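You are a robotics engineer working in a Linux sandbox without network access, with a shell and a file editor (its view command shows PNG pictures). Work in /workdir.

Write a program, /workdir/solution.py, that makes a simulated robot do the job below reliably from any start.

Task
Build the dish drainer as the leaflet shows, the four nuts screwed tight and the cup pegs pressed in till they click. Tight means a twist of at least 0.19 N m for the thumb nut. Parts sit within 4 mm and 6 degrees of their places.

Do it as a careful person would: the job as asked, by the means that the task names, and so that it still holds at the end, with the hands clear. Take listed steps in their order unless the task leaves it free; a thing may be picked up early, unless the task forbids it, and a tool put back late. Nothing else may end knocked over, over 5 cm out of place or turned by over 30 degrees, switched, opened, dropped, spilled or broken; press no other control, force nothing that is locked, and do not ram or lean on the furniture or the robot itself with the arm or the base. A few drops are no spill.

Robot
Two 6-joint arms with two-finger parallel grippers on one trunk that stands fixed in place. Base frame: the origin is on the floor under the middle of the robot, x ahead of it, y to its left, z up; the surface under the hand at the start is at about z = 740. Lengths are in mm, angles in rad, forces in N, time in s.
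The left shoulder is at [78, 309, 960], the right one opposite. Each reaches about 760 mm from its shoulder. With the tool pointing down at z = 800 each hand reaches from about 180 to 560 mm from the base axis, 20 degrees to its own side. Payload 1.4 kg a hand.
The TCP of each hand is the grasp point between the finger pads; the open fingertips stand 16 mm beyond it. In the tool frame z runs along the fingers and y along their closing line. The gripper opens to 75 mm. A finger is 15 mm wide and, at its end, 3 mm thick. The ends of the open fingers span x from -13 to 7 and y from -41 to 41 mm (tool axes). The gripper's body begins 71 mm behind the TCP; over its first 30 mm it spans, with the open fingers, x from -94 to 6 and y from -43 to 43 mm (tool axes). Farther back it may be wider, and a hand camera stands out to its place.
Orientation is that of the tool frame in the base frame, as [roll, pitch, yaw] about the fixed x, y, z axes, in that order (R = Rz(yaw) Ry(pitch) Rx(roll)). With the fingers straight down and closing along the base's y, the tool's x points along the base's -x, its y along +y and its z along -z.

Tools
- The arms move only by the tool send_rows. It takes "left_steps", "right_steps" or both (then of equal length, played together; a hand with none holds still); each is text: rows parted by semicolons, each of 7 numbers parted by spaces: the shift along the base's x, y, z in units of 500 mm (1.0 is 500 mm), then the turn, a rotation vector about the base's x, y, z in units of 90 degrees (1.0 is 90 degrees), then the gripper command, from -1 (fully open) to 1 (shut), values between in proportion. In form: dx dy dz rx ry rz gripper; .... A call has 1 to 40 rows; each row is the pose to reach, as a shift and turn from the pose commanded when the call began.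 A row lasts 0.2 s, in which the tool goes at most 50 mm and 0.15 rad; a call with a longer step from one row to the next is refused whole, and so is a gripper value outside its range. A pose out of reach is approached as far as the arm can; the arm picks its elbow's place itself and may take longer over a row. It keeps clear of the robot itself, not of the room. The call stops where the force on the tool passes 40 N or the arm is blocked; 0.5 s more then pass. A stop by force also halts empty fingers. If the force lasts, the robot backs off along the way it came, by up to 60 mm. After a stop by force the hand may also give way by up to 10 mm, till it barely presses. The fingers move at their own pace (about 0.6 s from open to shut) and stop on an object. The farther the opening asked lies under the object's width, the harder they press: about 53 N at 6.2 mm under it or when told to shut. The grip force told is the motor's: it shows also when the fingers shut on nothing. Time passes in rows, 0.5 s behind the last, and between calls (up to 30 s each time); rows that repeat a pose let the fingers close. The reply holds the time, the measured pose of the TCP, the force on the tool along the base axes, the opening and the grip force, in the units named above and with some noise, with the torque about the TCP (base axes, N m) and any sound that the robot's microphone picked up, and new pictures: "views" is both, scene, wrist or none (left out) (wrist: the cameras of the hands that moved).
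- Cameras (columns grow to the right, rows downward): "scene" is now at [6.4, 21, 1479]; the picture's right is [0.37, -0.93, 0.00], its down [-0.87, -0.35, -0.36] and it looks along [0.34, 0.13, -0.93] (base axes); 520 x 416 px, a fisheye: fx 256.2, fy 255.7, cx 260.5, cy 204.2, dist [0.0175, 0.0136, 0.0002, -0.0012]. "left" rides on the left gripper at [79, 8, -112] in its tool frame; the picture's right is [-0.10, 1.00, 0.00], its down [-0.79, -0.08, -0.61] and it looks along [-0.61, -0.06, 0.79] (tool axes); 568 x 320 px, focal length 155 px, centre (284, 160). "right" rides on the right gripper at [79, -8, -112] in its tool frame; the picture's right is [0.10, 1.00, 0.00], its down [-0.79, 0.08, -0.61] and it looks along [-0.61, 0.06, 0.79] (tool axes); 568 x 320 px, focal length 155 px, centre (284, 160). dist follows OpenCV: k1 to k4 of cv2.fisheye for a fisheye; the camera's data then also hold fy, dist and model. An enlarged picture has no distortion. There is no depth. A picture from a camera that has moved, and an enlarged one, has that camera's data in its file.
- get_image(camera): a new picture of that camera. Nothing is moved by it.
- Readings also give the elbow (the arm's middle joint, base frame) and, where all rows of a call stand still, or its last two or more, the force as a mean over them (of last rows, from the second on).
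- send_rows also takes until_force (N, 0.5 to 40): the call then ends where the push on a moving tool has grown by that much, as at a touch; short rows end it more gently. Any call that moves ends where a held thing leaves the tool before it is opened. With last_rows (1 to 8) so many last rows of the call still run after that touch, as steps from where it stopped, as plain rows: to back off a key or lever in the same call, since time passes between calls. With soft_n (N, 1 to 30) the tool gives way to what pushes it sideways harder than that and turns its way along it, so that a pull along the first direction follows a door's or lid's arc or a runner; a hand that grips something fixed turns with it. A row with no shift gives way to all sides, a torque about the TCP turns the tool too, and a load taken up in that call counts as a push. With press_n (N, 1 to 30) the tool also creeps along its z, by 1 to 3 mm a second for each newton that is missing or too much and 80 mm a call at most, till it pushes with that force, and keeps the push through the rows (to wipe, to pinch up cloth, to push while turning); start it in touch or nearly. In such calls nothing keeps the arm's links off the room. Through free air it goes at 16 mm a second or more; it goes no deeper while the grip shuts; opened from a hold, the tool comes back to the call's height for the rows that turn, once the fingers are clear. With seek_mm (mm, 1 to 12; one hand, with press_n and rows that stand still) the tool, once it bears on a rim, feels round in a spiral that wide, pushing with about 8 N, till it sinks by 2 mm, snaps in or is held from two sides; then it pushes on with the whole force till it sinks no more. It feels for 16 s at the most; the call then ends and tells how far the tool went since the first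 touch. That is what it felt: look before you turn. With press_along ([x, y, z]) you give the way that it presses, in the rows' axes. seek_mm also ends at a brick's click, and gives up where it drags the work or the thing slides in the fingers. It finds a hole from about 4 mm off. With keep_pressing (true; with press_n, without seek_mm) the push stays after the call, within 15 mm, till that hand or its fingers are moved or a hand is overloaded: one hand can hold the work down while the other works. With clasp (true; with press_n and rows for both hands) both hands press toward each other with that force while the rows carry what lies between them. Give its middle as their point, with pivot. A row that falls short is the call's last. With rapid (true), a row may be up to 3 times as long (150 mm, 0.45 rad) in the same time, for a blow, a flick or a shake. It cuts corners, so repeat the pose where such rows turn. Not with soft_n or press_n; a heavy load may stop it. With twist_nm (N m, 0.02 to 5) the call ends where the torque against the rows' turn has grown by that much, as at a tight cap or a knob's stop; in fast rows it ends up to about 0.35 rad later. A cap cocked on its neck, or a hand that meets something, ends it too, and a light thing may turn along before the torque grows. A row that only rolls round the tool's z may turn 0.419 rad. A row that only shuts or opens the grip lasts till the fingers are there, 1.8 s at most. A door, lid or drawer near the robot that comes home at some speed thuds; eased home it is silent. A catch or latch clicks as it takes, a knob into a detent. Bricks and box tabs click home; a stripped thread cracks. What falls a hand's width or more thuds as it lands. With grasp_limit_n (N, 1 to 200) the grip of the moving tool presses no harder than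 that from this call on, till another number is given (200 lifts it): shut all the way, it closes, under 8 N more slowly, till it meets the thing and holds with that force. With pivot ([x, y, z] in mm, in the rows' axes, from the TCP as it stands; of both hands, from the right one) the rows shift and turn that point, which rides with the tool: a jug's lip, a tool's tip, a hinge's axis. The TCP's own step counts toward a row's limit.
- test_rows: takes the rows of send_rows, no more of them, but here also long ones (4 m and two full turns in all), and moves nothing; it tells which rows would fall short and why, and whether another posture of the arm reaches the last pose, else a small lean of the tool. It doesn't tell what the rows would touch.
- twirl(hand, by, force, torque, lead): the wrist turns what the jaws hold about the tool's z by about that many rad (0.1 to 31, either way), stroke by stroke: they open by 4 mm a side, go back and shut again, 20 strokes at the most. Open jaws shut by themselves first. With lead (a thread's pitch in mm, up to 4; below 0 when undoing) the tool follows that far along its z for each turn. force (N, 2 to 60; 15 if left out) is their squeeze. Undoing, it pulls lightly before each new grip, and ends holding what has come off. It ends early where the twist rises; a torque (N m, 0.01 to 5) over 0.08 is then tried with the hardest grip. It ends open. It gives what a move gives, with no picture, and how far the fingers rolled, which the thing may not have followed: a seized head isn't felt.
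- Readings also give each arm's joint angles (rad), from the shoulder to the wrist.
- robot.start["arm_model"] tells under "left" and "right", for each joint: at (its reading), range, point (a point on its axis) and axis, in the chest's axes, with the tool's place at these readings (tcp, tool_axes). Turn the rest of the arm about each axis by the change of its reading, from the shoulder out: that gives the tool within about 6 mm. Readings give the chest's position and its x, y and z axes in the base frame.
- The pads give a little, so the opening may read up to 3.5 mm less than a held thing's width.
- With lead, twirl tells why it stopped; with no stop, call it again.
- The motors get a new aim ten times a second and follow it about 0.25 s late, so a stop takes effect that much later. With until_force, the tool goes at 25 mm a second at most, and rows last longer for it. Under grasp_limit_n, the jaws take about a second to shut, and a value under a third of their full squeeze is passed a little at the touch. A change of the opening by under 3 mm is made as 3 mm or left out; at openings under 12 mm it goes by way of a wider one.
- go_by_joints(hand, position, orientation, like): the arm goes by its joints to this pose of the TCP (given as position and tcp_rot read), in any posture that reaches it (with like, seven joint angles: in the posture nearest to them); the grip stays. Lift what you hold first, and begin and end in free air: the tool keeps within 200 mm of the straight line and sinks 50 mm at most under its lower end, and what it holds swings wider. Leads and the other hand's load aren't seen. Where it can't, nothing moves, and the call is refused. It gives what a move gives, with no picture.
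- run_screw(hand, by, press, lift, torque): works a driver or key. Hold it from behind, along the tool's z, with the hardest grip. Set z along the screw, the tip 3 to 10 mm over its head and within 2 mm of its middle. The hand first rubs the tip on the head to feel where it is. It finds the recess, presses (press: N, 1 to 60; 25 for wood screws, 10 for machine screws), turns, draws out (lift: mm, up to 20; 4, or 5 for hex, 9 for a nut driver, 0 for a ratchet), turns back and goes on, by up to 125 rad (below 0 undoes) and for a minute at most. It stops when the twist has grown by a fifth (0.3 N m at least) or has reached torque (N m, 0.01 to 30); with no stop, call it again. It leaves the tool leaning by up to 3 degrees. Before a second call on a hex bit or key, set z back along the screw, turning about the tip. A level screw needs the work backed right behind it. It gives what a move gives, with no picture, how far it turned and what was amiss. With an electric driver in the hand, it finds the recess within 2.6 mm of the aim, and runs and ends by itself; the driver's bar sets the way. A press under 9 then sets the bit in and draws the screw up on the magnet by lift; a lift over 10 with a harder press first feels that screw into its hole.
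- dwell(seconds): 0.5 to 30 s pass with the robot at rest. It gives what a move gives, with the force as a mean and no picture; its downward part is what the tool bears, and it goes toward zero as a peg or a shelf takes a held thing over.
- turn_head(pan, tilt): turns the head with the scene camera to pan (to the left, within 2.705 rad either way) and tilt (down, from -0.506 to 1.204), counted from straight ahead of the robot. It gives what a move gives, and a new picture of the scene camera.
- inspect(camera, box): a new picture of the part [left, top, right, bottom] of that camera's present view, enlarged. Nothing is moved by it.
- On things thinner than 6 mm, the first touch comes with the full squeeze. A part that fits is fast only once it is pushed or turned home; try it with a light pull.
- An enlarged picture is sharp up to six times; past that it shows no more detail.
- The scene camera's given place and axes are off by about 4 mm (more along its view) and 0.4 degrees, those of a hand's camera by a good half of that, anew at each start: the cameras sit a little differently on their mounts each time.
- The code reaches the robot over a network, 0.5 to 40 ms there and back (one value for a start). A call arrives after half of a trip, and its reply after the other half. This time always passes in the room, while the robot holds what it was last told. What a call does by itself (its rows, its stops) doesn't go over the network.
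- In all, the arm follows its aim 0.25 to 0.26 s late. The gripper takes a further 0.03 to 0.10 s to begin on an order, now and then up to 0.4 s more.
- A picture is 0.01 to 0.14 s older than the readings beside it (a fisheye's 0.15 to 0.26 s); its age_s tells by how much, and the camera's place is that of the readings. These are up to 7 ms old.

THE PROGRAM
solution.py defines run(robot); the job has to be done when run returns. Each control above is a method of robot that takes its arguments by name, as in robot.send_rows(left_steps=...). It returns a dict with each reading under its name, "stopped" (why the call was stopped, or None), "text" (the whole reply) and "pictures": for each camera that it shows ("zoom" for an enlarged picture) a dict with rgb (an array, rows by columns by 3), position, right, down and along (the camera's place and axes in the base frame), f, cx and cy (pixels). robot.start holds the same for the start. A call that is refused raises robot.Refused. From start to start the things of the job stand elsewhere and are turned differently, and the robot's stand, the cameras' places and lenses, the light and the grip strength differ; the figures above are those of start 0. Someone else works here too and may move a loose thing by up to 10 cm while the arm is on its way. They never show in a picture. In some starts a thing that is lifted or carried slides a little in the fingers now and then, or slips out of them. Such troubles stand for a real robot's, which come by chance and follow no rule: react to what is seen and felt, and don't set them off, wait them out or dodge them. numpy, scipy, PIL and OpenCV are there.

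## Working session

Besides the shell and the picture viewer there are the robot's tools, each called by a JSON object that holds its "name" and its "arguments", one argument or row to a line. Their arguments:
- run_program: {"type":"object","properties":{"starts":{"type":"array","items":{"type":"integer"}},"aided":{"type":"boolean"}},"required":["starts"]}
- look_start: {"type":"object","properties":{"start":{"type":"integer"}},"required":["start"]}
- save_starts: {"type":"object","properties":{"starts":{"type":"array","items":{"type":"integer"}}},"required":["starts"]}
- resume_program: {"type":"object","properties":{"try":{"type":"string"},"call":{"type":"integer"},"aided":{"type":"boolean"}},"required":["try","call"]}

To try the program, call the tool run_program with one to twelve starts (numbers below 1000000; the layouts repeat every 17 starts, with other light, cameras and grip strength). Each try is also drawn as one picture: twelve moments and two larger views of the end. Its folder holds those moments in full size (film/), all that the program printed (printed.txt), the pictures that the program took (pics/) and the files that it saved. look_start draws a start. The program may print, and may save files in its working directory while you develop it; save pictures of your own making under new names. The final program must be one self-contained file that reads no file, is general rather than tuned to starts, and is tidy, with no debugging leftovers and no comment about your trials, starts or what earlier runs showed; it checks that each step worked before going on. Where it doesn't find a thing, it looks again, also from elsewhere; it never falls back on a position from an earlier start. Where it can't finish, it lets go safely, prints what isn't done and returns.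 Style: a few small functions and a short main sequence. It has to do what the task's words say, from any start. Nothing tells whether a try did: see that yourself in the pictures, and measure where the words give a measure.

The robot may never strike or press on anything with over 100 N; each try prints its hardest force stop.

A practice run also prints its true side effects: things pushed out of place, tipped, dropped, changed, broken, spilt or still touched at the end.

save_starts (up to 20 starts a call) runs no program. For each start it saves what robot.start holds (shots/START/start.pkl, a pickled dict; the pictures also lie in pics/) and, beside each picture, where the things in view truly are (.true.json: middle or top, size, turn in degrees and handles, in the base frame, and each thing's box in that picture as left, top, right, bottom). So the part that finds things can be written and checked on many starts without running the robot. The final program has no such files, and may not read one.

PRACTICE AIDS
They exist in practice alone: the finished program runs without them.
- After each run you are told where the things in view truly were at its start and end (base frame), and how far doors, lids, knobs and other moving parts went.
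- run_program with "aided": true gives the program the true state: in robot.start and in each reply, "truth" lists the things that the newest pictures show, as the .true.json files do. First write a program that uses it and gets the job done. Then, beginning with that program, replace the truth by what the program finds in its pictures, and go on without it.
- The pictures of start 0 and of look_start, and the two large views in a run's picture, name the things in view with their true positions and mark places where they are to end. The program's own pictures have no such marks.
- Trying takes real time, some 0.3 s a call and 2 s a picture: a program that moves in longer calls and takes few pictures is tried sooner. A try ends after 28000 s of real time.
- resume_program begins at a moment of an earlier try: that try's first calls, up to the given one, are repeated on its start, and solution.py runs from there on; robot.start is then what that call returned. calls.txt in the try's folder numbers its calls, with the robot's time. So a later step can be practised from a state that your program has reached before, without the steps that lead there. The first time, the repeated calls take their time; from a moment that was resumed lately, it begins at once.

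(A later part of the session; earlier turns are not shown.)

{"name": "run_program", "arguments": {
  "starts": [189,190,191,193,194,195,196,198,200,201,202,203],
  "aided": true
}}

```text
start 189: the program ran to its end; ended at 3265 s after 1809 calls; force stops 0; side effects: none; picture: runs/065_start189/film.png
truly, at the start (base frame, mm): drainer base middle [552.0, 50.0, 761.0], turned -92.0 degrees; drainer rail middle [482.0, 238.0, 750.0], turned 0.0 degrees; drainer rail middle [561.0, 310.0, 750.0], turned 4.0 degrees; tall hoop middle [590.0, -221.0, 806.0], turned -2.0 degrees; tall hoop middle [548.0, -220.0, 806.0], turned -2.0 degrees; tall hoop middle [506.0, -219.0, 806.0], turned -2.0 degrees; low hoop middle [464.0, -217.0, 788.0], turned -2.0 degrees; low hoop middle [422.0, -216.0, 788.0], turned -2.0 degrees; low hoop middle [380.0, -215.0, 788.0], turned -2.0 degrees; cutlery pot middle [541.0, -378.0, 780.0], turned -54.0 degrees; pot divider middle [350.0, -358.0, 790.0], turned 76.0 degrees; thumb nut middle [416.0, 391.0, 747.0], turned -15.0 degrees; thumb nut middle [391.0, 126.0, 747.0], turned -94.0 degrees; thumb nut middle [333.0, -98.0, 747.0], turned 57.0 degrees; thumb nut middle [321.0, -275.0, 747.0], turned -46.0 degrees; cup peg middle [488.0, 409.0, 795.0], turned -97.0 degrees
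truly, at the end (base frame, mm): drainer base middle [405.0, 12.0, 761.0], turned -97.0 degrees; drainer rail middle [403.0, 13.0, 759.0], turned -97.0 degrees; drainer rail middle [482.0, 2.0, 759.0], turned -97.0 degrees; tall hoop middle [445.0, 24.0, 810.0], turned -98.0 degrees; tall hoop middle [449.0, 58.0, 810.0], turned -98.0 degrees; tall hoop middle [453.0, 90.0, 810.0], turned -98.0 degrees; low hoop middle [440.0, -10.0, 792.0], turned -98.0 degrees; low hoop middle [435.0, -43.0, 792.0], turned -97.0 degrees; low hoop middle [432.0, -76.0, 793.0], turned -98.0 degrees; cutlery pot middle [326.0, -77.0, 789.0], turned 145.0 degrees; pot divider middle [327.0, -78.0, 803.0], turned 82.0 degrees; thumb nut middle [498.0, 126.0, 776.0], turned -46.0 degrees; thumb nut middle [419.0, 136.0, 776.0], turned -175.0 degrees; thumb nut middle [386.0, -111.0, 776.0], turned -80.0 degrees; thumb nut middle [466.0, -122.0, 776.0], turned -63.0 degrees; cup peg middle [337.0, 1.0, 799.0], turned -66.0 degrees
Setback: the rail is not where it was
Setback: the rail is not in the left hand
The drainer is built.
real time 2532

start 190: the program ran to its end; ended at 3852 s after 2173 calls; force stops 0; side effects: none; picture: runs/065_start190/film.png
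truly, at the start (base frame, mm): drainer base middle [547.0, -23.0, 761.0], turned 174.0 degrees; drainer rail middle [496.0, 196.0, 750.0], turned -3.0 degrees; drainer rail middle [453.0, 273.0, 750.0], turned 0.0 degrees; tall hoop middle [661.0, -277.0, 806.0], turned -6.0 degrees; tall hoop middle [619.0, -273.0, 806.0], turned -6.0 degrees; tall hoop middle [578.0, -268.0, 806.0], turned -6.0 degrees; low hoop middle [536.0, -264.0, 788.0], turned -6.0 degrees; low hoop middle [494.0, -260.0, 788.0], turned -6.0 degrees; low hoop middle [452.0, -256.0, 788.0], turned -6.0 degrees; cutlery pot middle [495.0, -388.0, 780.0], turned -101.0 degrees; pot divider middle [356.0, -291.0, 790.0], turned 177.0 degrees; thumb nut middle [335.0, -54.0, 747.0], turned -177.0 degrees; thumb nut middle [374.0, 144.0, 747.0], turned 166.0 degrees; thumb nut middle [317.0, 204.0, 747.0], turned -15.0 degrees; thumb nut middle [344.0, -157.0, 747.0], turned -153.0 degrees; cup peg middle [456.0, 337.0, 795.0], turned -81.0 degrees
truly, at the end (base frame, mm): drainer base middle [441.0, -2.0, 761.0], turned 174.0 degrees; drainer rail middle [433.0, -80.0, 759.0], turned -6.0 degrees; drainer rail middle [442.0, 0.0, 759.0], turned -6.0 degrees; tall hoop middle [454.0, -42.0, 810.0], turned -5.0 degrees; tall hoop middle [489.0, -46.0, 810.0], turned -6.0 degrees; tall hoop middle [522.0, -49.0, 810.0], turned -6.0 degrees; low hoop middle [353.0, -31.0, 792.0], turned 174.0 degrees; low hoop middle [420.0, -38.0, 792.0], turned -6.0 degrees; low hoop middle [387.0, -34.0, 792.0], turned -6.0 degrees; cutlery pot middle [349.0, 73.0, 789.0], turned -21.0 degrees; pot divider middle [350.0, 72.0, 803.0], turned -6.0 degrees; thumb nut middle [309.0, -67.0, 776.0], turned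 -56.0 degrees; thumb nut middle [566.0, -13.0, 776.0], turned 162.0 degrees; thumb nut middle [317.0, 13.0, 776.0], turned -124.0 degrees; thumb nut middle [557.0, -93.0, 776.0], turned -113.0 degrees; cup peg middle [428.0, 65.0, 799.0], turned -111.0 degrees
Setback: the rail does not go into its place
The drainer is built.
real time 2962

start 191: the program ran to its end; ended at 3319 s after 1844 calls; force stops 0; side effects: none; picture: runs/065_start191/film.png
truly, at the start (base frame, mm): drainer base middle [530.0, 57.0, 761.0], turned -83.0 degrees; drainer rail middle [457.0, 253.0, 750.0], turned 1.0 degrees; drainer rail middle [447.0, 299.0, 750.0], turned 0.0 degrees; tall hoop middle [532.0, -188.0, 806.0], turned -2.0 degrees; tall hoop middle [490.0, -187.0, 806.0], turned -2.0 degrees; tall hoop middle [448.0, -185.0, 806.0], turned -2.0 degrees; low hoop middle [406.0, -183.0, 788.0], turned -2.0 degrees; low hoop middle [364.0, -182.0, 788.0], turned -2.0 degrees; low hoop middle [322.0, -180.0, 788.0], turned -2.0 degrees; cutlery pot middle [495.0, -355.0, 780.0], turned 41.0 degrees; pot divider middle [374.0, -371.0, 790.0], turned -137.0 degrees; thumb nut middle [259.0, 305.0, 747.0], turned -92.0 degrees; thumb nut middle [275.0, 41.0, 747.0], turned 164.0 degrees; thumb nut middle [364.0, 155.0, 747.0], turned -48.0 degrees; thumb nut middle [332.0, 67.0, 747.0], turned -55.0 degrees; cup peg middle [355.0, 377.0, 795.0], turned -59.0 degrees
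truly, at the end (base frame, mm): drainer base middle [358.0, 40.0, 761.0], turned -87.0 degrees; drainer rail middle [435.0, 45.0, 759.0], turned -86.0 degrees; drainer rail middle [355.0, 40.0, 759.0], turned -87.0 degrees; tall hoop middle [394.0, 60.0, 810.0], turned -87.0 degrees; tall hoop middle [392.0, 91.0, 810.0], turned -87.0 degrees; tall hoop middle [391.0, 128.0, 810.0], turned -87.0 degrees; low hoop middle [398.0, -9.0, 792.0], turned -87.0 degrees; low hoop middle [400.0, -42.0, 792.0], turned -87.0 degrees; low hoop middle [397.0, 24.0, 793.0], turned -87.0 degrees; cutlery pot middle [297.0, -63.0, 789.0], turned -57.0 degrees; pot divider middle [298.0, -64.0, 803.0], turned -86.0 degrees; thumb nut middle [428.0, 170.0, 776.0], turned -148.0 degrees; thumb nut middle [443.0, -80.0, 776.0], turned 124.0 degrees; thumb nut middle [348.0, 165.0, 776.0], turned -176.0 degrees; thumb nut middle [363.0, -85.0, 776.0], turned -80.0 degrees; cup peg middle [289.0, 81.0, 799.0], turned -56.0 degrees
Setback: the rail is not where it was
Setback: the rail is not where it was
The drainer is built.
real time 2527

start 193: the program ran to its end; ended at 3321 s after 1657 calls; force stops 0; side effects: none; picture: runs/065_start193/film.png
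truly, at the start (base frame, mm): drainer base middle [506.0, 8.0, 761.0], turned 83.0 degrees; drainer rail middle [483.0, 211.0, 750.0], turned -1.0 degrees; drainer rail middle [471.0, 264.0, 750.0], turned -1.0 degrees; tall hoop middle [488.0, -247.0, 806.0], turned 5.0 degrees; tall hoop middle [446.0, -251.0, 806.0], turned 5.0 degrees; tall hoop middle [404.0, -255.0, 806.0], turned 5.0 degrees; low hoop middle [363.0, -258.0, 788.0], turned 5.0 degrees; low hoop middle [321.0, -262.0, 788.0], turned 5.0 degrees; low hoop middle [279.0, -266.0, 788.0], turned 5.0 degrees; cutlery pot middle [661.0, -257.0, 780.0], turned 179.0 degrees; pot divider middle [577.0, -294.0, 790.0], turned 172.0 degrees; thumb nut middle [285.0, 219.0, 747.0], turned -41.0 degrees; thumb nut middle [335.0, 151.0, 747.0], turned 7.0 degrees; thumb nut middle [340.0, 92.0, 747.0], turned 173.0 degrees; thumb nut middle [275.0, 53.0, 747.0], turned 79.0 degrees; cup peg middle [285.0, 344.0, 795.0], turned -73.0 degrees
truly, at the end (base frame, mm): drainer base middle [355.0, -2.0, 761.0], turned 84.0 degrees; drainer rail middle [357.0, -2.0, 759.0], turned -96.0 degrees; drainer rail middle [277.0, 6.0, 759.0], turned -96.0 degrees; tall hoop middle [488.0, -247.0, 806.0], turned 5.0 degrees; tall hoop middle [446.0, -251.0, 806.0], turned 5.0 degrees; tall hoop middle [404.0, -255.0, 806.0], turned 5.0 degrees; low hoop middle [363.0, -258.0, 788.0], turned 5.0 degrees; low hoop middle [321.0, -262.0, 788.0], turned 5.0 degrees; low hoop middle [279.0, -266.0, 788.0], turned 5.0 degrees; cutlery pot middle [661.0, -257.0, 780.0], turned 179.0 degrees; pot divider middle [577.0, -294.0, 790.0], turned 172.0 degrees; thumb nut middle [264.0, -119.0, 776.0], turned -31.0 degrees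; thumb nut middle [399.0, 318.0, 753.0], turned 81.0 degrees; thumb nut middle [303.0, 256.0, 753.0], turned -130.0 degrees; thumb nut middle [290.0, 130.0, 776.0], turned -79.0 degrees; cup peg middle [285.0, 344.0, 795.0], turned -73.0 degrees
Setback: the rail is not where it was
Setback: the nut is not where it was
Setback: the nut is not where it was
Setback: the nut does not go into its place
Setback: the nut does not go into its place
Setback: the nut is not where it was
Setback: the nut is not where it was
Setback: the nut or its place is not to be seen
Setback: the nut is not where it was
Not done: nut not built in, nut not built in, tall hoop not built in, tall hoop not built in, tall hoop not built in, low hoop not built in, low hoop not built in, low hoop not built in, peg not built in, peg not built in, peg not built in, pot not built in, divider not built in
real time 2256

start 194: the program ran to its end; ended at 3514 s after 1865 calls; force stops 0; side effects: none; picture: runs/065_start194/film.png
truly, at the start (base frame, mm): drainer base middle [454.0, -39.0, 761.0], turned -90.0 degrees; drainer rail middle [496.0, 149.0, 750.0], turned 2.0 degrees; drainer rail middle [435.0, 206.0, 750.0], turned 0.0 degrees; tall hoop middle [510.0, -281.0, 806.0], turned -2.0 degrees; tall hoop middle [468.0, -280.0, 806.0], turned -2.0 degrees; tall hoop middle [426.0, -279.0, 806.0], turned -2.0 degrees; low hoop middle [385.0, -278.0, 788.0], turned -2.0 degrees; low hoop middle [343.0, -276.0, 788.0], turned -2.0 degrees; low hoop middle [301.0, -275.0, 788.0], turned -2.0 degrees; cutlery pot middle [512.0, -418.0, 780.0], turned 32.0 degrees; pot divider middle [218.0, -196.0, 790.0], turned -175.0 degrees; thumb nut middle [298.0, 72.0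, 747.0], turned 105.0 degrees; thumb nut middle [271.0, -72.0, 747.0], turned -85.0 degrees; thumb nut middle [229.0, 269.0, 747.0], turned 7.0 degrees; thumb nut middle [256.0, 124.0, 747.0], turned 68.0 degrees; cup peg middle [338.0, 326.0, 795.0], turned -111.0 degrees
truly, at the end (base frame, mm): drainer base middle [368.0, -52.0, 761.0], turned -92.0 degrees; drainer rail middle [366.0, -52.0, 759.0], turned -92.0 degrees; drainer rail middle [446.0, -55.0, 759.0], turned -92.0 degrees; tall hoop middle [407.0, -37.0, 810.0], turned -92.0 degrees; tall hoop middle [407.0, -2.0, 810.0], turned -92.0 degrees; tall hoop middle [409.0, 31.0, 810.0], turned 88.0 degrees; low hoop middle [405.0, -72.0, 793.0], turned -92.0 degrees; low hoop middle [404.0, -104.0, 792.0], turned -92.0 degrees; low hoop middle [404.0, -139.0, 792.0], turned -92.0 degrees; cutlery pot middle [298.0, -150.0, 789.0], turned -120.0 degrees; pot divider middle [298.0, -151.0, 803.0], turned -91.0 degrees; thumb nut middle [442.0, -180.0, 776.0], turned 57.0 degrees; thumb nut middle [370.0, 73.0, 776.0], turned -159.0 degrees; thumb nut middle [362.0, -177.0, 776.0], turned 71.0 degrees; thumb nut middle [450.0, 70.0, 776.0], turned 155.0 degrees; cup peg middle [301.0, -70.0, 799.0], turned 133.0 degrees
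Setback: the rail is not where it was
Setback: the rail is not where it was
Setback: no hand can bring a nut to its place
The drainer is built.
real time 2639

start 195: the program ran to its end; ended at 3305 s after 1740 calls; force stops 0; side effects: none; picture: runs/065_start195/film.png
truly, at the start (base frame, mm): drainer base middle [489.0, 100.0, 761.0], turned -94.0 degrees; drainer rail middle [453.0, 304.0, 750.0], turned 5.0 degrees; drainer rail middle [445.0, 358.0, 750.0], turned 0.0 degrees; tall hoop middle [580.0, -145.0, 806.0], turned -3.0 degrees; tall hoop middle [538.0, -143.0, 806.0], turned -3.0 degrees; tall hoop middle [496.0, -141.0, 806.0], turned -3.0 degrees; low hoop middle [454.0, -139.0, 788.0], turned -3.0 degrees; low hoop middle [412.0, -137.0, 788.0], turned -3.0 degrees; low hoop middle [370.0, -135.0, 788.0], turned -3.0 degrees; cutlery pot middle [294.0, 2.0, 780.0], turned -145.0 degrees; pot divider middle [419.0, -293.0, 790.0], turned -101.0 degrees; thumb nut middle [265.0, 292.0, 747.0], turned -149.0 degrees; thumb nut middle [285.0, 162.0, 747.0], turned 20.0 degrees; thumb nut middle [330.0, -245.0, 747.0], turned -78.0 degrees; thumb nut middle [293.0, -123.0, 747.0], turned -153.0 degrees; cup peg middle [486.0, 464.0, 795.0], turned -107.0 degrees
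truly, at the end (base frame, mm): drainer base middle [354.0, 87.0, 761.0], turned -94.0 degrees; drainer rail middle [431.0, 81.0, 759.0], turned -94.0 degrees; drainer rail middle [352.0, 87.0, 759.0], turned -94.0 degrees; tall hoop middle [393.0, 100.0, 810.0], turned -95.0 degrees; tall hoop middle [396.0, 135.0, 810.0], turned -94.0 degrees; tall hoop middle [398.0, 168.0, 810.0], turned 85.0 degrees; low hoop middle [391.0, 67.0, 792.0], turned -94.0 degrees; low hoop middle [388.0, 33.0, 792.0], turned -94.0 degrees; low hoop middle [386.0, -1.0, 792.0], turned -94.0 degrees; cutlery pot middle [281.0, -7.0, 789.0], turned 95.0 degrees; pot divider middle [281.0, -8.0, 803.0], turned -94.0 degrees; thumb nut middle [362.0, 212.0, 776.0], turned 103.0 degrees; thumb nut middle [441.0, 206.0, 776.0], turned -90.0 degrees; thumb nut middle [343.0, -38.0, 776.0], turned -12.0 degrees; thumb nut middle [422.0, -44.0, 776.0], turned -168.0 degrees; cup peg middle [287.0, 72.0, 799.0], turned -125.0 degrees
The drainer is built.
real time 2549

start 196: the program ran to its end; ended at 2082 s after 1013 calls; force stops 0; side effects: none; picture: runs/065_start196/film.png
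truly, at the start (base frame, mm): drainer base middle [364.0, 50.0, 761.0], turned -91.0 degrees; drainer rail middle [362.0, 249.0, 750.0], turned 5.0 degrees; drainer rail middle [362.0, 307.0, 750.0], turned 0.0 degrees; tall hoop middle [458.0, -193.0, 806.0], turned -2.0 degrees; tall hoop middle [416.0, -192.0, 806.0], turned -2.0 degrees; tall hoop middle [374.0, -191.0, 806.0], turned -2.0 degrees; low hoop middle [332.0, -190.0, 788.0], turned -2.0 degrees; low hoop middle [290.0, -188.0, 788.0], turned -2.0 degrees; low hoop middle [248.0, -187.0, 788.0], turned -2.0 degrees; cutlery pot middle [451.0, -373.0, 780.0], turned -141.0 degrees; pot divider middle [357.0, -317.0, 790.0], turned 48.0 degrees; thumb nut middle [260.0, 376.0, 747.0], turned -23.0 degrees; thumb nut middle [513.0, -74.0, 747.0], turned 123.0 degrees; thumb nut middle [181.0, -50.0, 747.0], turned 13.0 degrees; thumb nut middle [242.0, -363.0, 747.0], turned 21.0 degrees; cup peg middle [340.0, 385.0, 795.0], turned -77.0 degrees
truly, at the end (base frame, mm): drainer base middle [366.0, 52.0, 761.0], turned -92.0 degrees; drainer rail middle [364.0, 52.0, 759.0], turned -92.0 degrees; drainer rail middle [444.0, 49.0, 759.0], turned -92.0 degrees; tall hoop middle [458.0, -193.0, 806.0], turned -2.0 degrees; tall hoop middle [416.0, -192.0, 806.0], turned -2.0 degrees; tall hoop middle [374.0, -191.0, 806.0], turned -2.0 degrees; low hoop middle [332.0, -190.0, 788.0], turned -2.0 degrees; low hoop middle [290.0, -188.0, 788.0], turned -2.0 degrees; low hoop middle [248.0, -187.0, 788.0], turned -2.0 degrees; cutlery pot middle [451.0, -373.0, 780.0], turned -141.0 degrees; pot divider middle [357.0, -317.0, 790.0], turned 48.0 degrees; thumb nut middle [448.0, 174.0, 776.0], turned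 -75.0 degrees; thumb nut middle [513.0, -74.0, 747.0], turned 123.0 degrees; thumb nut middle [369.0, 177.0, 776.0], turned -137.0 degrees; thumb nut middle [439.0, -76.0, 776.0], turned 176.0 degrees; cup peg middle [340.0, 385.0, 795.0], turned -77.0 degrees
Setback: the rail is not where it was
Setback: the rail is not where it was
Setback: the rail is not where it was
Setback: the left hand finds no free way to [361.  53. 817.]
Setback: the left hand finds no free way to [364. 177. 809.]
Setback: no hand can bring a nut to its place
Setback: no hand can bring a nut to its place
Setback: no hand can bring a nut to its place
Setback: no hand can bring a nut to its place
Setback: no hand can bring a nut to its place
Setback: no hand can bring a nut to its place
Setback: no hand can bring a nut to its place
Not done: nut not built in, tall hoop not built in, tall hoop not built in, tall hoop not built in, low hoop not built in, low hoop not built in, low hoop not built in, peg not built in, peg not built in, peg not built in, pot not built in, divider not built in
real time 1711

start 198: the program ran to its end; ended at 3359 s after 1864 calls; force stops 0; side effects: none; picture: runs/065_start198/film.png
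truly, at the start (base frame, mm): drainer base middle [464.0, -30.0, 761.0], turned -89.0 degrees; drainer rail middle [439.0, 164.0, 750.0], turned 0.0 degrees; drainer rail middle [417.0, 234.0, 750.0], turned -1.0 degrees; tall hoop middle [633.0, -316.0, 806.0], turned 0.0 degrees; tall hoop middle [591.0, -316.0, 806.0], turned 0.0 degrees; tall hoop middle [549.0, -316.0, 806.0], turned 0.0 degrees; low hoop middle [507.0, -316.0, 788.0], turned 0.0 degrees; low hoop middle [465.0, -316.0, 788.0], turned 0.0 degrees; low hoop middle [423.0, -316.0, 788.0], turned 0.0 degrees; cutlery pot middle [634.0, -116.0, 780.0], turned -95.0 degrees; pot divider middle [342.0, -283.0, 790.0], turned -38.0 degrees; thumb nut middle [315.0, -124.0, 747.0], turned 85.0 degrees; thumb nut middle [268.0, -232.0, 747.0], turned -150.0 degrees; thumb nut middle [283.0, 50.0, 747.0], turned -124.0 degrees; thumb nut middle [377.0, -410.0, 747.0], turned 116.0 degrees; cup peg middle [432.0, 360.0, 795.0], turned -115.0 degrees
truly, at the end (base frame, mm): drainer base middle [337.0, -20.0, 761.0], turned -93.0 degrees; drainer rail middle [336.0, -20.0, 759.0], turned -93.0 degrees; drainer rail middle [415.0, -23.0, 759.0], turned -93.0 degrees; tall hoop middle [376.0, -3.0, 810.0], turned 88.0 degrees; tall hoop middle [378.0, 29.0, 810.0], turned 88.0 degrees; tall hoop middle [379.0, 65.0, 810.0], turned 88.0 degrees; low hoop middle [372.0, -107.0, 792.0], turned -92.0 degrees; low hoop middle [375.0, -39.0, 792.0], turned -92.0 degrees; low hoop middle [373.0, -71.0, 793.0], turned -92.0 degrees; cutlery pot middle [267.0, -116.0, 789.0], turned 5.0 degrees; pot divider middle [268.0, -116.0, 803.0], turned 88.0 degrees; thumb nut middle [410.0, -148.0, 776.0], turned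 -93.0 degrees; thumb nut middle [330.0, -145.0, 776.0], turned 32.0 degrees; thumb nut middle [421.0, 102.0, 776.0], turned -113.0 degrees; thumb nut middle [341.0, 105.0, 776.0], turned 147.0 degrees; cup peg middle [276.0, 93.0, 799.0], turned -107.0 degrees
Setback: the pot is not where it was
The drainer is built.
real time 2563

start 200: the program ran to its end; ended at 1207 s after 726 calls; force stops 0; side effects: none; picture: runs/065_start200/film.png
truly, at the start (base frame, mm): drainer base middle [441.0, 44.0, 761.0], turned -90.0 degrees; drainer rail middle [377.0, 247.0, 750.0], turned -1.0 degrees; drainer rail middle [338.0, 314.0, 750.0], turned -3.0 degrees; tall hoop middle [537.0, -197.0, 806.0], turned -2.0 degrees; tall hoop middle [495.0, -195.0, 806.0], turned -2.0 degrees; tall hoop middle [453.0, -193.0, 806.0], turned -2.0 degrees; low hoop middle [411.0, -191.0, 788.0], turned -2.0 degrees; low hoop middle [369.0, -190.0, 788.0], turned -2.0 degrees; low hoop middle [327.0, -188.0, 788.0], turned -2.0 degrees; cutlery pot middle [583.0, -338.0, 780.0], turned 150.0 degrees; pot divider middle [303.0, -333.0, 790.0], turned -113.0 degrees; thumb nut middle [316.0, 419.0, 747.0], turned 18.0 degrees; thumb nut middle [240.0, -199.0, 747.0], turned 89.0 degrees; thumb nut middle [207.0, -313.0, 747.0], turned 49.0 degrees; thumb nut middle [228.0, -122.0, 747.0], turned -130.0 degrees; cup peg middle [415.0, 404.0, 795.0], turned -95.0 degrees
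truly, at the end (base frame, mm): drainer base middle [354.0, 60.0, 761.0], turned -86.0 degrees; drainer rail middle [432.0, 66.0, 759.0], turned -86.0 degrees; drainer rail middle [352.0, 60.0, 759.0], turned -86.0 degrees; tall hoop middle [537.0, -197.0, 806.0], turned -2.0 degrees; tall hoop middle [495.0, -195.0, 806.0], turned -2.0 degrees; tall hoop middle [453.0, -193.0, 806.0], turned -2.0 degrees; low hoop middle [411.0, -191.0, 788.0], turned -2.0 degrees; low hoop middle [369.0, -190.0, 788.0], turned -2.0 degrees; low hoop middle [327.0, -188.0, 788.0], turned -2.0 degrees; cutlery pot middle [583.0, -338.0, 780.0], turned 150.0 degrees; pot divider middle [303.0, -333.0, 790.0], turned -113.0 degrees; thumb nut middle [422.0, 190.0, 782.0], turned 113.0 degrees; thumb nut middle [441.0, -59.0, 776.0], turned -22.0 degrees; thumb nut middle [207.0, -313.0, 747.0], turned 49.0 degrees; thumb nut middle [228.0, -122.0, 747.0], turned -130.0 degrees; cup peg middle [415.0, 404.0, 795.0], turned -95.0 degrees
Setback: something is in the way of the left hand
Setback: something is in the way of the left hand
Setback: something is in the way of the left hand
Setback: something is in the way of the left hand
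Setback: something is in the way of the left hand
Setback: something is in the way of the left hand
Setback: something is in the way of the left hand
Not done: nut not built in, nut not built in, tall hoop not built in, tall hoop not built in, tall hoop not built in, low hoop not built in, low hoop not built in, low hoop not built in, peg not built in, peg not built in, peg not built in, pot not built in, divider not built in, nut not fast
real time 959

start 201: the program ran to its end; ended at 2401 s after 1282 calls; force stops 0; side effects: none; picture: runs/065_start201/film.png
truly, at the start (base frame, mm): drainer base middle [575.0, -52.0, 761.0], turned -88.0 degrees; drainer rail middle [504.0, 158.0, 750.0], turned 2.0 degrees; drainer rail middle [543.0, 215.0, 750.0], turned 4.0 degrees; tall hoop middle [581.0, -304.0, 806.0], turned -3.0 degrees; tall hoop middle [539.0, -302.0, 806.0], turned -3.0 degrees; tall hoop middle [497.0, -300.0, 806.0], turned -3.0 degrees; low hoop middle [455.0, -299.0, 788.0], turned -3.0 degrees; low hoop middle [413.0, -297.0, 788.0], turned -3.0 degrees; low hoop middle [371.0, -295.0, 788.0], turned -3.0 degrees; cutlery pot middle [681.0, -292.0, 780.0], turned 131.0 degrees; pot divider middle [771.0, -394.0, 790.0], turned -58.0 degrees; thumb nut middle [733.0, 93.0, 747.0], turned 83.0 degrees; thumb nut middle [419.0, 30.0, 747.0], turned -83.0 degrees; thumb nut middle [408.0, 86.0, 747.0], turned 119.0 degrees; thumb nut middle [362.0, -4.0, 747.0], turned -81.0 degrees; cup peg middle [391.0, 292.0, 795.0], turned -73.0 degrees
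truly, at the end (base frame, mm): drainer base middle [441.0, -21.0, 761.0], turned -89.0 degrees; drainer rail middle [440.0, -21.0, 759.0], turned -89.0 degrees; drainer rail middle [519.0, -20.0, 759.0], turned -89.0 degrees; tall hoop middle [581.0, -304.0, 806.0], turned -3.0 degrees; tall hoop middle [539.0, -302.0, 806.0], turned -3.0 degrees; tall hoop middle [497.0, -300.0, 806.0], turned -3.0 degrees; low hoop middle [455.0, -299.0, 788.0], turned -3.0 degrees; low hoop middle [413.0, -297.0, 788.0], turned -3.0 degrees; low hoop middle [371.0, -295.0, 788.0], turned -3.0 degrees; cutlery pot middle [681.0, -292.0, 780.0], turned 131.0 degrees; pot divider middle [771.0, -394.0, 790.0], turned -58.0 degrees; thumb nut middle [733.0, 91.0, 747.0], turned 84.0 degrees; thumb nut middle [518.0, 105.0, 776.0], turned -92.0 degrees; thumb nut middle [440.0, -146.0, 776.0], turned -2.0 degrees; thumb nut middle [438.0, 104.0, 776.0], turned 86.0 degrees; cup peg middle [391.0, 292.0, 795.0], turned -73.0 degrees
Setback: the nut or its place is not to be seen
Setback: the nut or its place is not to be seen
Setback: the nut or its place is not to be seen
Setback: the nut or its place is not to be seen
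Setback: the nut or its place is not to be seen
Setback: the nut or its place is not to be seen
Setback: the nut or its place is not to be seen
Not done: nut not built in, tall hoop not built in, tall hoop not built in, tall hoop not built in, low hoop not built in, low hoop not built in, low hoop not built in, peg not built in, peg not built in, peg not built in, pot not built in, divider not built in
real time 1855

start 202: the program ran to its end; ended at 3628 s after 2020 calls; force stops 0; side effects: none; picture: runs/065_start202/film.png
truly, at the start (base frame, mm): drainer base middle [538.0, 5.0, 761.0], turned -179.0 degrees; drainer rail middle [486.0, 238.0, 750.0], turned 9.0 degrees; drainer rail middle [442.0, 306.0, 750.0], turned -3.0 degrees; tall hoop middle [585.0, -195.0, 806.0], turned 0.0 degrees; tall hoop middle [543.0, -195.0, 806.0], turned 0.0 degrees; tall hoop middle [501.0, -195.0, 806.0], turned 0.0 degrees; low hoop middle [459.0, -195.0, 788.0], turned 0.0 degrees; low hoop middle [417.0, -195.0, 788.0], turned 0.0 degrees; low hoop middle [375.0, -195.0, 788.0], turned 0.0 degrees; cutlery pot middle [654.0, -157.0, 780.0], turned -20.0 degrees; pot divider middle [629.0, -312.0, 790.0], turned 21.0 degrees; thumb nut middle [406.0, 171.0, 747.0], turned 0.0 degrees; thumb nut middle [333.0, -26.0, 747.0], turned -53.0 degrees; thumb nut middle [330.0, 27.0, 747.0], turned 137.0 degrees; thumb nut middle [400.0, -363.0, 747.0], turned 114.0 degrees; cup peg middle [479.0, 379.0, 795.0], turned -70.0 degrees
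truly, at the end (base frame, mm): drainer base middle [422.0, 35.0, 761.0], turned -178.0 degrees; drainer rail middle [425.0, -42.0, 759.0], turned 2.0 degrees; drainer rail middle [422.0, 38.0, 759.0], turned 2.0 degrees; tall hoop middle [442.0, -1.0, 810.0], turned 2.0 degrees; tall hoop middle [475.0, 0.0, 810.0], turned 2.0 degrees; tall hoop middle [509.0, 0.0, 810.0], turned 2.0 degrees; low hoop middle [406.0, -2.0, 793.0], turned 2.0 degrees; low hoop middle [371.0, -4.0, 792.0], turned 2.0 degrees; low hoop middle [339.0, -5.0, 792.0], turned 2.0 degrees; cutlery pot middle [319.0, 97.0, 789.0], turned 47.0 degrees; pot divider middle [319.0, 95.0, 803.0], turned 2.0 degrees; thumb nut middle [550.0, -38.0, 776.0], turned -46.0 degrees; thumb nut middle [300.0, -47.0, 776.0], turned 12.0 degrees; thumb nut middle [547.0, 42.0, 776.0], turned 104.0 degrees; thumb nut middle [297.0, 33.0, 776.0], turned 98.0 degrees; cup peg middle [465.0, 103.0, 799.0], turned 62.0 degrees
Setback: the rail is not where it was
Setback: the rail is not where it was
The drainer is built.
real time 2790

start 203: the program ran to its end; ended at 2416 s after 1233 calls; force stops 0; side effects: none; picture: runs/065_start203/film.png
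truly, at the start (base frame, mm): drainer base middle [449.0, -42.0, 761.0], turned -91.0 degrees; drainer rail middle [385.0, 158.0, 750.0], turned 179.0 degrees; drainer rail middle [462.0, 217.0, 750.0], turned -178.0 degrees; tall hoop middle [475.0, -320.0, 806.0], turned -2.0 degrees; tall hoop middle [433.0, -319.0, 806.0], turned -2.0 degrees; tall hoop middle [391.0, -317.0, 806.0], turned -2.0 degrees; low hoop middle [349.0, -316.0, 788.0], turned -2.0 degrees; low hoop middle [307.0, -315.0, 788.0], turned -2.0 degrees; low hoop middle [265.0, -313.0, 788.0], turned -2.0 degrees; cutlery pot middle [251.0, -433.0, 780.0], turned 32.0 degrees; pot divider middle [256.0, -104.0, 790.0], turned 89.0 degrees; thumb nut middle [288.0, -214.0, 747.0], turned -118.0 degrees; thumb nut middle [213.0, -310.0, 747.0], turned 80.0 degrees; thumb nut middle [242.0, 89.0, 747.0], turned -89.0 degrees; thumb nut middle [546.0, -282.0, 747.0], turned 23.0 degrees; cup peg middle [358.0, 299.0, 795.0], turned -72.0 degrees
truly, at the end (base frame, mm): drainer base middle [348.0, -21.0, 761.0], turned -88.0 degrees; drainer rail middle [346.0, -21.0, 759.0], turned 92.0 degrees; drainer rail middle [426.0, -18.0, 759.0], turned 92.0 degrees; tall hoop middle [479.0, -316.0, 779.0], turned 21.0 degrees; tall hoop middle [419.0, -316.0, 806.0], turned -1.0 degrees; tall hoop middle [377.0, -315.0, 806.0], turned -1.0 degrees; low hoop middle [336.0, -314.0, 789.0], turned -1.0 degrees; low hoop middle [294.0, -314.0, 789.0], turned -1.0 degrees; low hoop middle [252.0, -313.0, 789.0], turned -1.0 degrees; cutlery pot middle [453.0, -205.0, 780.0], turned -160.0 degrees; pot divider middle [265.0, 248.0, 790.0], turned 86.0 degrees; thumb nut middle [342.0, 104.0, 776.0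], turned 68.0 degrees; thumb nut middle [213.0, -310.0, 747.0], turned 80.0 degrees; thumb nut middle [422.0, 107.0, 776.0], turned -99.0 degrees; cup peg middle [358.0, 299.0, 795.0], turned -72.0 degrees; cup peg middle [410.0, 316.0, 795.0], turned -72.0 degrees
Setback: the right arm falls short of [224.  25. 803.]
Setback: the rail is not where it was
Setback: the nut is not where it was
Setback: the pot is not where it was
Setback: something is in the way of the right hand
Setback: something is in the way of the right hand
Setback: the nut is not where it was
Setback: something is in the way of the right hand
Setback: something is in the way of the right hand
Not done: nut not built in, nut not built in, tall hoop not built in, tall hoop not built in, tall hoop not built in, low hoop not built in, low hoop not built in, low hoop not built in, peg not built in, peg not built in, peg not built in, pot not built in, divider not built in
real time 1946
```

```bash
cd /workdir; for s in 189 190 191 194 195 198 202; do echo -n "$s "; grep -h VERDICT runs/065_start$s/debug.txt | cut -c1-60; done; for s in 193 196 200 201 203; do echo "== $s"; grep -h -E "SETBACK|STOPPED|SHORT|Traceback" runs/065_start$s/debug.txt | cut -c1-190 | uniq | head -13; done; cat show.sh dbg.sh
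```

```text
189 VERDICT 15 of 17: rail 0.8/0, rail 0.7/0, tall 0.4/0, tall 0
190 VERDICT 15 of 17: rail 0.5/0, rail 0.8/0, tall 0.5/0, tall 1
191 VERDICT 15 of 17: rail 1.3/0, rail 1.0/0, tall 1.5/0, tall 2
194 VERDICT 15 of 17: rail 0.2/0, rail 0.3/0, tall 0.8/0, tall 0
195 VERDICT 15 of 17: rail 1.0/0, rail 0.2/0, tall 1.3/0, tall 0
198 VERDICT 15 of 17: rail 1.0/0, rail 1.1/0, tall 2.0/1, tall 0
202 VERDICT 15 of 17: rail 1.0/0, rail 1.0/0, tall 2.2/2, tall 1
== 193
SETBACK the rail is not where it was ['<lambda>', 'build', 'do_step', 'add_next', '<genexpr>', 'add_part', 'carry', 'take', 'approach', 'g', 'look_at'] 303
SETBACK the nut is not where it was ['<lambda>', 'build', 'do_step', 'add_next', '<genexpr>', 'add_part', 'carry', 'take', 'approach', 'g', 'look_at'] 803
SETBACK the nut is not where it was ['<lambda>', 'build', 'do_step', 'add_next', '<genexpr>', 'add_part', 'carry', 'take', 'approach', 'g', 'look_at'] 823
SETBACK the nut does not go into its place ['<lambda>', 'build', 'do_step', 'add_next', '<genexpr>', 'add_part', 'carry', 'give', 'insert'] 1064
SETBACK the nut does not go into its place ['<lambda>', 'build', 'do_step', 'add_next', '<genexpr>', 'add_part', 'carry', 'give', 'insert'] 1300
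SETBACK the nut is not where it was ['<lambda>', 'build', 'do_step', 'add_next', '<genexpr>', 'add_part', 'carry', 'take', 'approach', 'g', 'look_at'] 1405
SETBACK the nut is not where it was ['<lambda>', 'build', 'do_step', 'add_next', '<genexpr>', 'add_part', 'carry', 'take', 'approach', 'g', 'look_at'] 1487
SETBACK the nut or its place is not to be seen ['<lambda>', 'build', 'do_step', 'add_next', '<genexpr>', 'add_part', 'carry', 'give', 'insert', 'line_up', 'g', 'sight'] 1607
SETBACK the nut is not where it was ['<lambda>', 'give', 'g', 'look_at'] 1627
== 196
SETBACK the rail is not where it was ['<lambda>', 'build', 'do_step', 'add_next', '<genexpr>', 'add_part', 'carry', 'take', 'approach', 'g', 'look_at'] 156
SETBACK the rail is not where it was ['<lambda>', 'build', 'do_step', 'add_next', '<genexpr>', 'add_part', 'carry', 'take', 'approach', 'g', 'look_at'] 176
SETBACK the rail is not where it was ['<lambda>', 'build', 'do_step', 'add_next', '<genexpr>', 'add_part', 'carry', 'take', 'approach', 'g', 'look_at'] 248
SETBACK the left hand finds no free way to [361.  53. 817.] ['<lambda>', 'build', 'do_step', 'add_next', '<genexpr>', 'add_part', 'carry', 'give', 'travel', 'move', 'plan_route'] 277
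SETBACK the left hand finds no free way to [364. 177. 809.] ['<lambda>', 'build', 'do_step', 'add_next', '<genexpr>', 'add_part', 'carry', 'give', 'travel', 'move', 'plan_route'] 756
SHORT : row 4 (row 4: the arm would meet the robot's body; short by 6.0 mm and 0.0 rad) 758
SETBACK no hand can bring a nut to its place ['<lambda>', 'build', 'do_step', 'add_next'] 917
SETBACK no hand can bring a nut to its place ['<lambda>', 'build', 'do_step', 'add_next'] 932
SETBACK no hand can bring a nut to its place ['<lambda>', 'build', 'do_step', 'add_next'] 943
SETBACK no hand can bring a nut to its place ['<lambda>', 'build', 'do_step', 'add_next'] 954
SETBACK no hand can bring a nut to its place ['<lambda>', 'build', 'do_step', 'add_next'] 965
SETBACK no hand can bring a nut to its place ['<lambda>', 'build', 'do_step', 'add_next'] 976
SETBACK no hand can bring a nut to its place ['<lambda>', 'build', 'do_step', 'add_next'] 987
== 200
SHORT : row 3 (row 3: the arm would meet the robot's body; short by 11.0 mm and 0.052 rad) 131
SETBACK something is in the way of the left hand ['<lambda>', 'build', 'do_step', 'screw', 'approach', 'come_down'] 521
SETBACK something is in the way of the left hand ['<lambda>', 'build', 'do_step', 'screw', 'approach', 'come_down'] 550
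SETBACK something is in the way of the left hand ['<lambda>', 'build', 'do_step', 'screw', 'approach', 'come_down'] 579
SETBACK something is in the way of the left hand ['<lambda>', 'build', 'do_step', 'screw', 'approach', 'come_down'] 608
SETBACK something is in the way of the left hand ['<lambda>', 'build', 'do_step', 'screw', 'approach', 'come_down'] 637
SETBACK something is in the way of the left hand ['<lambda>', 'build', 'do_step', 'screw', 'approach', 'come_down'] 666
SETBACK something is in the way of the left hand ['<lambda>', 'build', 'do_step', 'screw', 'approach', 'come_down'] 695
== 201
SETBACK the nut or its place is not to be seen ['<lambda>', 'build', 'do_step', 'add_next', '<genexpr>', 'add_part', 'carry', 'give', 'insert', 'g', 'sight'] 986
SETBACK the nut or its place is not to be seen ['<lambda>', 'build', 'give', 'insert', 'g', 'sight'] 1027
SETBACK the nut or its place is not to be seen ['<lambda>', 'build', 'give', 'insert', 'g', 'sight'] 1068
SETBACK the nut or its place is not to be seen ['<lambda>', 'build', 'give', 'insert', 'g', 'sight'] 1107
SETBACK the nut or its place is not to be seen ['<lambda>', 'build', 'give', 'insert', 'g', 'sight'] 1148
SETBACK the nut or its place is not to be seen ['<lambda>', 'build', 'give', 'insert', 'g', 'sight'] 1188
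SETBACK the nut or its place is not to be seen ['<lambda>', 'build', 'give', 'insert', 'g', 'sight'] 1233
== 203
SHORT : row 1 (row 1: the arm would meet the robot's body; short by 4.0 mm and 0.0 rad) 208
SHORT : row 3 (row 3: the arm would meet the robot's body; short by 6.0 mm and 0.0 rad) 211
SETBACK the right arm falls short of [224.  25. 803.] ['<lambda>', 'build', 'do_step', 'slide_aside', 'drag', 'lift_off', 'go', 'slide', 'glide', '_logged', 'send'] 211
SETBACK the rail is not where it was ['<lambda>', 'build', 'do_step', 'add_next', '<genexpr>', 'add_part', 'carry', 'take', 'approach', 'g', 'look_at'] 290
SETBACK the nut is not where it was ['<lambda>', 'build', 'do_step', 'add_next', '<genexpr>', 'add_part', 'carry', 'give', 'insert', 'give', 'g', 'look_at'] 954
SETBACK the pot is not where it was ['<lambda>', 'build', 'do_step', 'add_next', '<genexpr>', 'add_part', 'slide_aside', 'carry', 'give', 'g', 'look_at'] 1014
SETBACK something is in the way of the right hand ['<lambda>', 'build', 'do_step', 'add_next', '<genexpr>', 'add_part', 'slide_aside', 'drag', 'approach', 'come_down'] 1039
SETBACK something is in the way of the right hand ['<lambda>', 'build', 'do_step', 'add_next', '<genexpr>', 'add_part', 'carry', 'take', 'approach', 'come_down'] 1063
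SETBACK the nut is not where it was ['<lambda>', 'build', 'do_step', 'add_next', '<genexpr>', 'add_part', 'carry', 'take', 'approach', 'g', 'look_at'] 1084
SETBACK something is in the way of the right hand ['<lambda>', 'build', 'do_step', 'add_next', '<genexpr>', 'add_part', 'slide_aside', 'drag', 'approach', 'come_down'] 1154
SETBACK something is in the way of the right hand ['<lambda>', 'build', 'do_step', 'add_next', '<genexpr>', 'add_part', 'slide_aside', 'drag', 'approach', 'come_down'] 1203
# show.sh RUN pattern before after maxcount
bash dbg.sh $1 'share|zero|camera|^check' | sed -E 's/(stroke )?[0-9]+\.0 -?[0-9]+ !?; ?//g; s/ (rail|pot):\[[^]]*\]//g; s/ wrist:\[[^]]*\]//g' | grep -B$3 -A$4 -m${5:-1} -E "$2" | cut -c1-${6:-200}
# dbg.sh RUN[_startS] [grep -v pattern] : compact debug log
python - "$@" <<'P'
import sys,glob,re
t=open(sorted(glob.glob(f'runs/{sys.argv[1]}')+glob.glob(f'runs/{sys.argv[1]}_*'))[0]+'/debug.txt').read()
t=re.sub(r'\n   \[(s\d+) c(\d+)\]',r' \1c\2',t); t=t.replace('-0. ','0 ').replace(' 0. ',' 0 ').replace('-0.]','0]'); t=re.sub(r'(?<=\S) +',' ',t).replace('[ ','[').replace(' ]',']').replace("'",'').replace('  lower ','').replace('  stroke ','')
t=re.sub(r'Traceback.*\n(?=  File.*\n.*\n(.*\n)?\S)','',t,flags=re.S)
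L=[l for l in t.split('\n') if not (len(sys.argv)>2 and re.search(sys.argv[2],l))]
print('\n'.join(L))
P
```

```bash
cd /workdir; bash show.sh 065_start193 "SETBACK the nut is not where" 14 40 1 170
```

```text
  TRUE nut stand [-2.7 2.6 -0.1] tilt 0 rel [-1. 0.4 -0.1]
  look {nut: 0.79, base: 0.96, rail: 0.98} base:[0.7 -0.1 0 0 0 -0.1] nut:[0.2 -0.1 0 0.7 5.8 0.1] s70c704
  TRUE nut stand [-2.7 3.2 -0.2] tilt 0 rel [-1.1 0.5 -0.2]
  there nut [0.7 -2.2 -0.5] [-0.1 0.4 -0.3 -3.3 -0.5 -7.3]
look {nut: 0.76, base: 1.0, rail: 0.99} base:[0.6 -0.2 0 0 0 9.4] nut:[-0.2 0.8 -0.2 -0.7 -8. -0.5] s71c785
  TRUE nut stand [-3.4 3. -0.4] tilt 0 rel [0.3 0.4 -0.4]
  turns 6.09 base [0.6 -0.2 0 0 0 -15.6]
look {nut: 0.72, base: 0.97, rail: 0.97} base:[0.6 0.9 0 0 0 1.1] nut:[-0.3 0.6 -0.2 -0.1 -8.7 0.2] s72c797
  TRUE nut stand [-3.1 2.3 -0.4] tilt 0 rel [0.2 0.1 -0.4]
  turns 6.13 base [0.6 -1.1 0 0 0 1.1]
CHECKPOINT nut2 798
plan nut 0.0 left [298.4 264.7 740.] [125. -2. 35.]
  look {nut: 0.32} nut:[0.3 0.5 0 0 0 0] s73c803
  TRUE nut stand [-2.5 7.8 -6.] tilt 90 
SETBACK the nut is not where it was [<lambda>, build, do_step, add_next, <genexpr>, add_part, carry, take, approach, g, look_at] 803
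find nut 0.79 [304. 258.7 740.]
find nut 0.67 [399.3 315.3 740.] s74c818
CHECKPOINT nut 818
shift [0. 0 0.] base inf
CHECKPOINT nut2 818
plan nut 0.0 left [304. 258.7 740.] [125. -2. 35.]
  look {nut: 0.34} nut:[0.6 -0.9 0 0 0 0] s75c823
  TRUE nut stand [-1.9 -2.7 -6.] tilt 90 
SETBACK the nut is not where it was [<lambda>, build, do_step, add_next, <genexpr>, add_part, carry, take, approach, g, look_at] 823
find nut 0.68 [304. 258.9 740.] s76c838
CHECKPOINT nut 838
shift [0. 0 0.] base inf
CHECKPOINT nut2 838
plan nut 0.0 left [399.3 315.3 740.] [125. -2. 35.]
  look {nut: 0.46} nut:[-0.5 -0.1 0 0 0 0] s77c843
  TRUE nut stand [-1. 0.2 -6.] tilt 90 
  look {nut: 0.49} nut:[0.1 0 0 0 0 0] s78c847
  TRUE nut stand [-1. 0.3 -6.] tilt 90 
  there nut [-0.2 -0.2 0.6] [0 -0.1 0 -3.6 1.1 -8.4]
  lifted nut 27.0 [1. 0.1 -1.6] 1.3
  slide [0. 0 0.] 0.39 0.39
  slide [0 0 -1.] 0.42 0.46
  look {nut: 0.49, base: 0.78, rail: 0.97} pinch:[-0.2 0 0.1 0.1 0.3 -0.1] base:[-0.1 0.4 0 0 0 0.9] s79c861
  TRUE nut held [-3.7 1.9 -4.3] tilt 90 rel [0.1 0.1 -4.3]
  miss [-1.8 -6.3 12.7 -4.9 2.3 2.4]
  look {nut: 0.45, base: 0.85, rail: 0.95} pinch:[-0.1 0 0 -0.1 -0.8 0] base:[0.1 0 0 0 0 0.5] s80c865
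  TRUE nut held [-4.1 1.7 -4.7] tilt 90 rel [-0.2 0.4 -4.7]
  miss [0.8 -0.3 -0.7 -3.9 -2.5 5.8]
  look {nut: 0.43, base: 0.78, rail: 0.95} pinch:[-0.1 0.1 0.1 0 -0.4 0] base:[0.2 -0.1 0 0 0 0.3] s81c869
  TRUE nut held [-3.2 2.2 -4.8] tilt 90 rel [0.2 -0.3 -4.8]
  miss [0 -0.1 0.2 -1.7 0 -3.9]
0.7 0 2.6; lower 0.0 1 10.4;
  bear 0.5 [1.1 -1.9 13.2]
  slide [0. 0 0.] 0.41 0.41
  look {nut: 0.49, base: 0.83, rail: 0.9} pinch:[-0.1 0 0.1 0 -0.2 0] base:[0.1 0.1 0 0 0 -0.2] s82c876
  TRUE nut held [-3.6 2.2 -4.4] tilt 89 rel [0.1 0 -4.4]
  seated 6 0 [0.1 6.5 6.6 4.7 0.7 -0.1]
  slide [0. 0 0.] 0.46 0.46
  look {nut: 0.46, base: 0.83, rail: 0.95} pinch:[-0.1 0 0.1 0.1 0.1 0] base:[-0.3 0.2 0 0 0 0.1] s83c880
  TRUE nut held [-4. 2. -5.3] tilt 90 rel [0 0.2 -5.3]
```

```bash
cd /workdir; bash show.sh 065_start200 "SETBACK something" 16 14 1 170; echo; echo ======; bash show.sh 065_start201 "SETBACK the nut" 24 3 1 170
```

```text
  miss [-0.7 -0.1 0 0 4.9 5.1]
6.3 0 -0.5; lower 5.4 1 6.9; lower 5.4 2 8.8; lower 2.2 0 0.7; lower -0.1 0 1.6; lower -0.6 1 6.3;
  bear 0.5 [3.8 -1. 10.5]
  slide [0. 0 0.] 0.83 0.83
  look {nut: 0.84, base: 0.95, rail: 0.98} pinch:[0.1 0 0.1 0.1 2.1 0] base:[-0.2 -0.1 0 0 0 1.8] s41c499
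  TRUE nut held [-6.8 2.7 -0.1] tilt 0 rel [-0.3 -0.6 -0.1]
  seated 0 0 [-0.8 0.1 -0.1 0.4 6.8 0.8]
  look {nut: 0.87, base: 0.96, rail: 0.96} base:[-1.2 0.7 0 0 0 6.9] nut:[-0.4 0.4 -0.2 -0.3 -8.9 -0.2] s42c507
  TRUE nut stand [-5.8 3.7 -0.2] tilt 0 rel [-0.5 0.6 -0.2]
CHECKPOINT nut2s 507
strokes 1.1538461538461537 [0 90. -66.]
  look {nut: 0.79, base: 0.93, rail: 0.92} base:[1. -1. 0 0 0 0.2] nut:[-0.5 -0.3 -0.1 0.5 -3.5 -0.1] s43c512
  TRUE nut stand [-6.9 4. -0.1] tilt 0 rel [0.3 0.6 -0.1]
  look {nut: 0.77, base: 0.94, rail: 0.97} base:[0.4 -0.5 0 0 0 -2.9] nut:[0 -0.1 0 0.1 2.4 -0.2] s44c519
  TRUE nut stand [-6.9 3.3 -0.2] tilt 0 rel [0.4 0.6 -0.2]
  touch [-0.8 3.9 22.1] 9.210957614433596
SETBACK something is in the way of the left hand [<lambda>, build, do_step, screw, approach, come_down] 521
CHECKPOINT nut 536
shift [0. 0 0.] base inf
CHECKPOINT nut2s 536
strokes 1.1538461538461537 [0 90. -66.]
  look {nut: 0.83, base: 0.96, rail: 0.94} base:[0.7 -0.9 0 0 0 -2.] nut:[0.1 0 0 -0.1 0.9 0.1] s46c541
  TRUE nut stand [-7.4 2.3 -0.2] tilt 0 rel [0.4 0.7 -0.2]
  look {nut: 0.85, base: 0.96, rail: 1.0} base:[-0.8 0.3 0 0 0 1.5] nut:[0 -0.1 0 0 -4.1 0.3] s47c548
  TRUE nut stand [-7.4 3.1 -0.2] tilt 0 rel [0.5 0.7 -0.2]
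  touch [0.3 2.8 20.8] 9.521512445826602
SETBACK something is in the way of the left hand [<lambda>, build, do_step, screw, approach, come_down] 550
CHECKPOINT nut 565
shift [0. 0 0.] base inf
CHECKPOINT nut2s 565
strokes 2.104309850172089 [0 102. -54.]

======
  TRUE nut stand [-3.6 1.1 0] tilt 0 
  look {nut: 0.75} nut:[0.3 -0.8 0 0 0 0] s84c954
  TRUE nut stand [-1.2 -0.9 0] tilt 0 
  there nut [-13.4 4.7 3.2] [-0.1 0.3 0.1 2.8 -3.3 -2.6]
  lifted nut 24.3 [-2.1 0.2 0.9] 2.5
  slide [-0.8 0 -0.6] 0.33 1.00
  slide [-0.8 0 -0.6] 0.14 1.00
  look {nut: 0.99, base: 0.94, rail: 0.94} pinch:[-0.7 0 -0.6 -0.9 -3.3 1.3] base:[1. -1.2 0 0 0 0.1] s85c967
  TRUE nut held [-2.1 -0.9 -0.2] tilt 1 rel [0.9 1.7 -0.2]
  miss [-2.1 -1.5 4.8 14.2 6.5 -6.1]
  look {nut: 0.99, base: 0.97, rail: 0.92} pinch:[-0.7 0 -0.6 -1.1 -3.4 1.6] base:[-0.2 -0.1 0 0 0 0.9] s86c971
  TRUE nut held [-1.6 -0.7 -0.9] tilt 0 rel [1. 2.1 -0.9]
  miss [-1.3 -0.1 -1.9 -3. 0 -1.]
  look {nut: 0.99, base: 0.94, rail: 0.94} pinch:[-0.7 0 -0.6 -1. -3.5 1.5] base:[0.1 -0.2 0 0 0 -0.8] s87c975
  TRUE nut held [-2.4 -0.6 -0.5] tilt 0 rel [0.7 1.7 -0.5]
  miss [0.4 0.1 1.5 -2.1 -2.7 0.2]
0.7 0 0.8; lower -1.0 0 1.5; lower -1.5 1 2.3;
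  bear 2.2 [-1.3 0.1 5.]
  bear 3.1 [1.7 -1.5 9.5]
  bear 3.1 [1. -2.5 13.3]
  bear 3.4 [0.5 -0.2 18.]
  slide [0. 0 0.] 0.96 0.96
  look {nut: 0.94, base: 0.0, rail: 0.23} pinch:[0 0 -0.1 -0.8 -4.2 1.1] base:[-0.1 -0.2 0 0 0 -0.9] s88c986
  TRUE nut held [-7.1 2.2 -11.6] tilt 1 rel [-2.2 -2.6 -11.6]
SETBACK the nut or its place is not to be seen [<lambda>, build, do_step, add_next, <genexpr>, add_part, carry, give, insert, g, sight] 986
  slide [-0.8 0 -0.6] 0.19 1.00
  look {nut: 0.99, base: 0.87, rail: 0.96} pinch:[-0.7 0 -0.6 -0.7 -3.2 1.1] base:[0.4 -0.3 0 0 0 2.5] s90c1008
  TRUE nut held [-2.1 -1. -1.] tilt 0 rel [1. 2.3 -1.]
```

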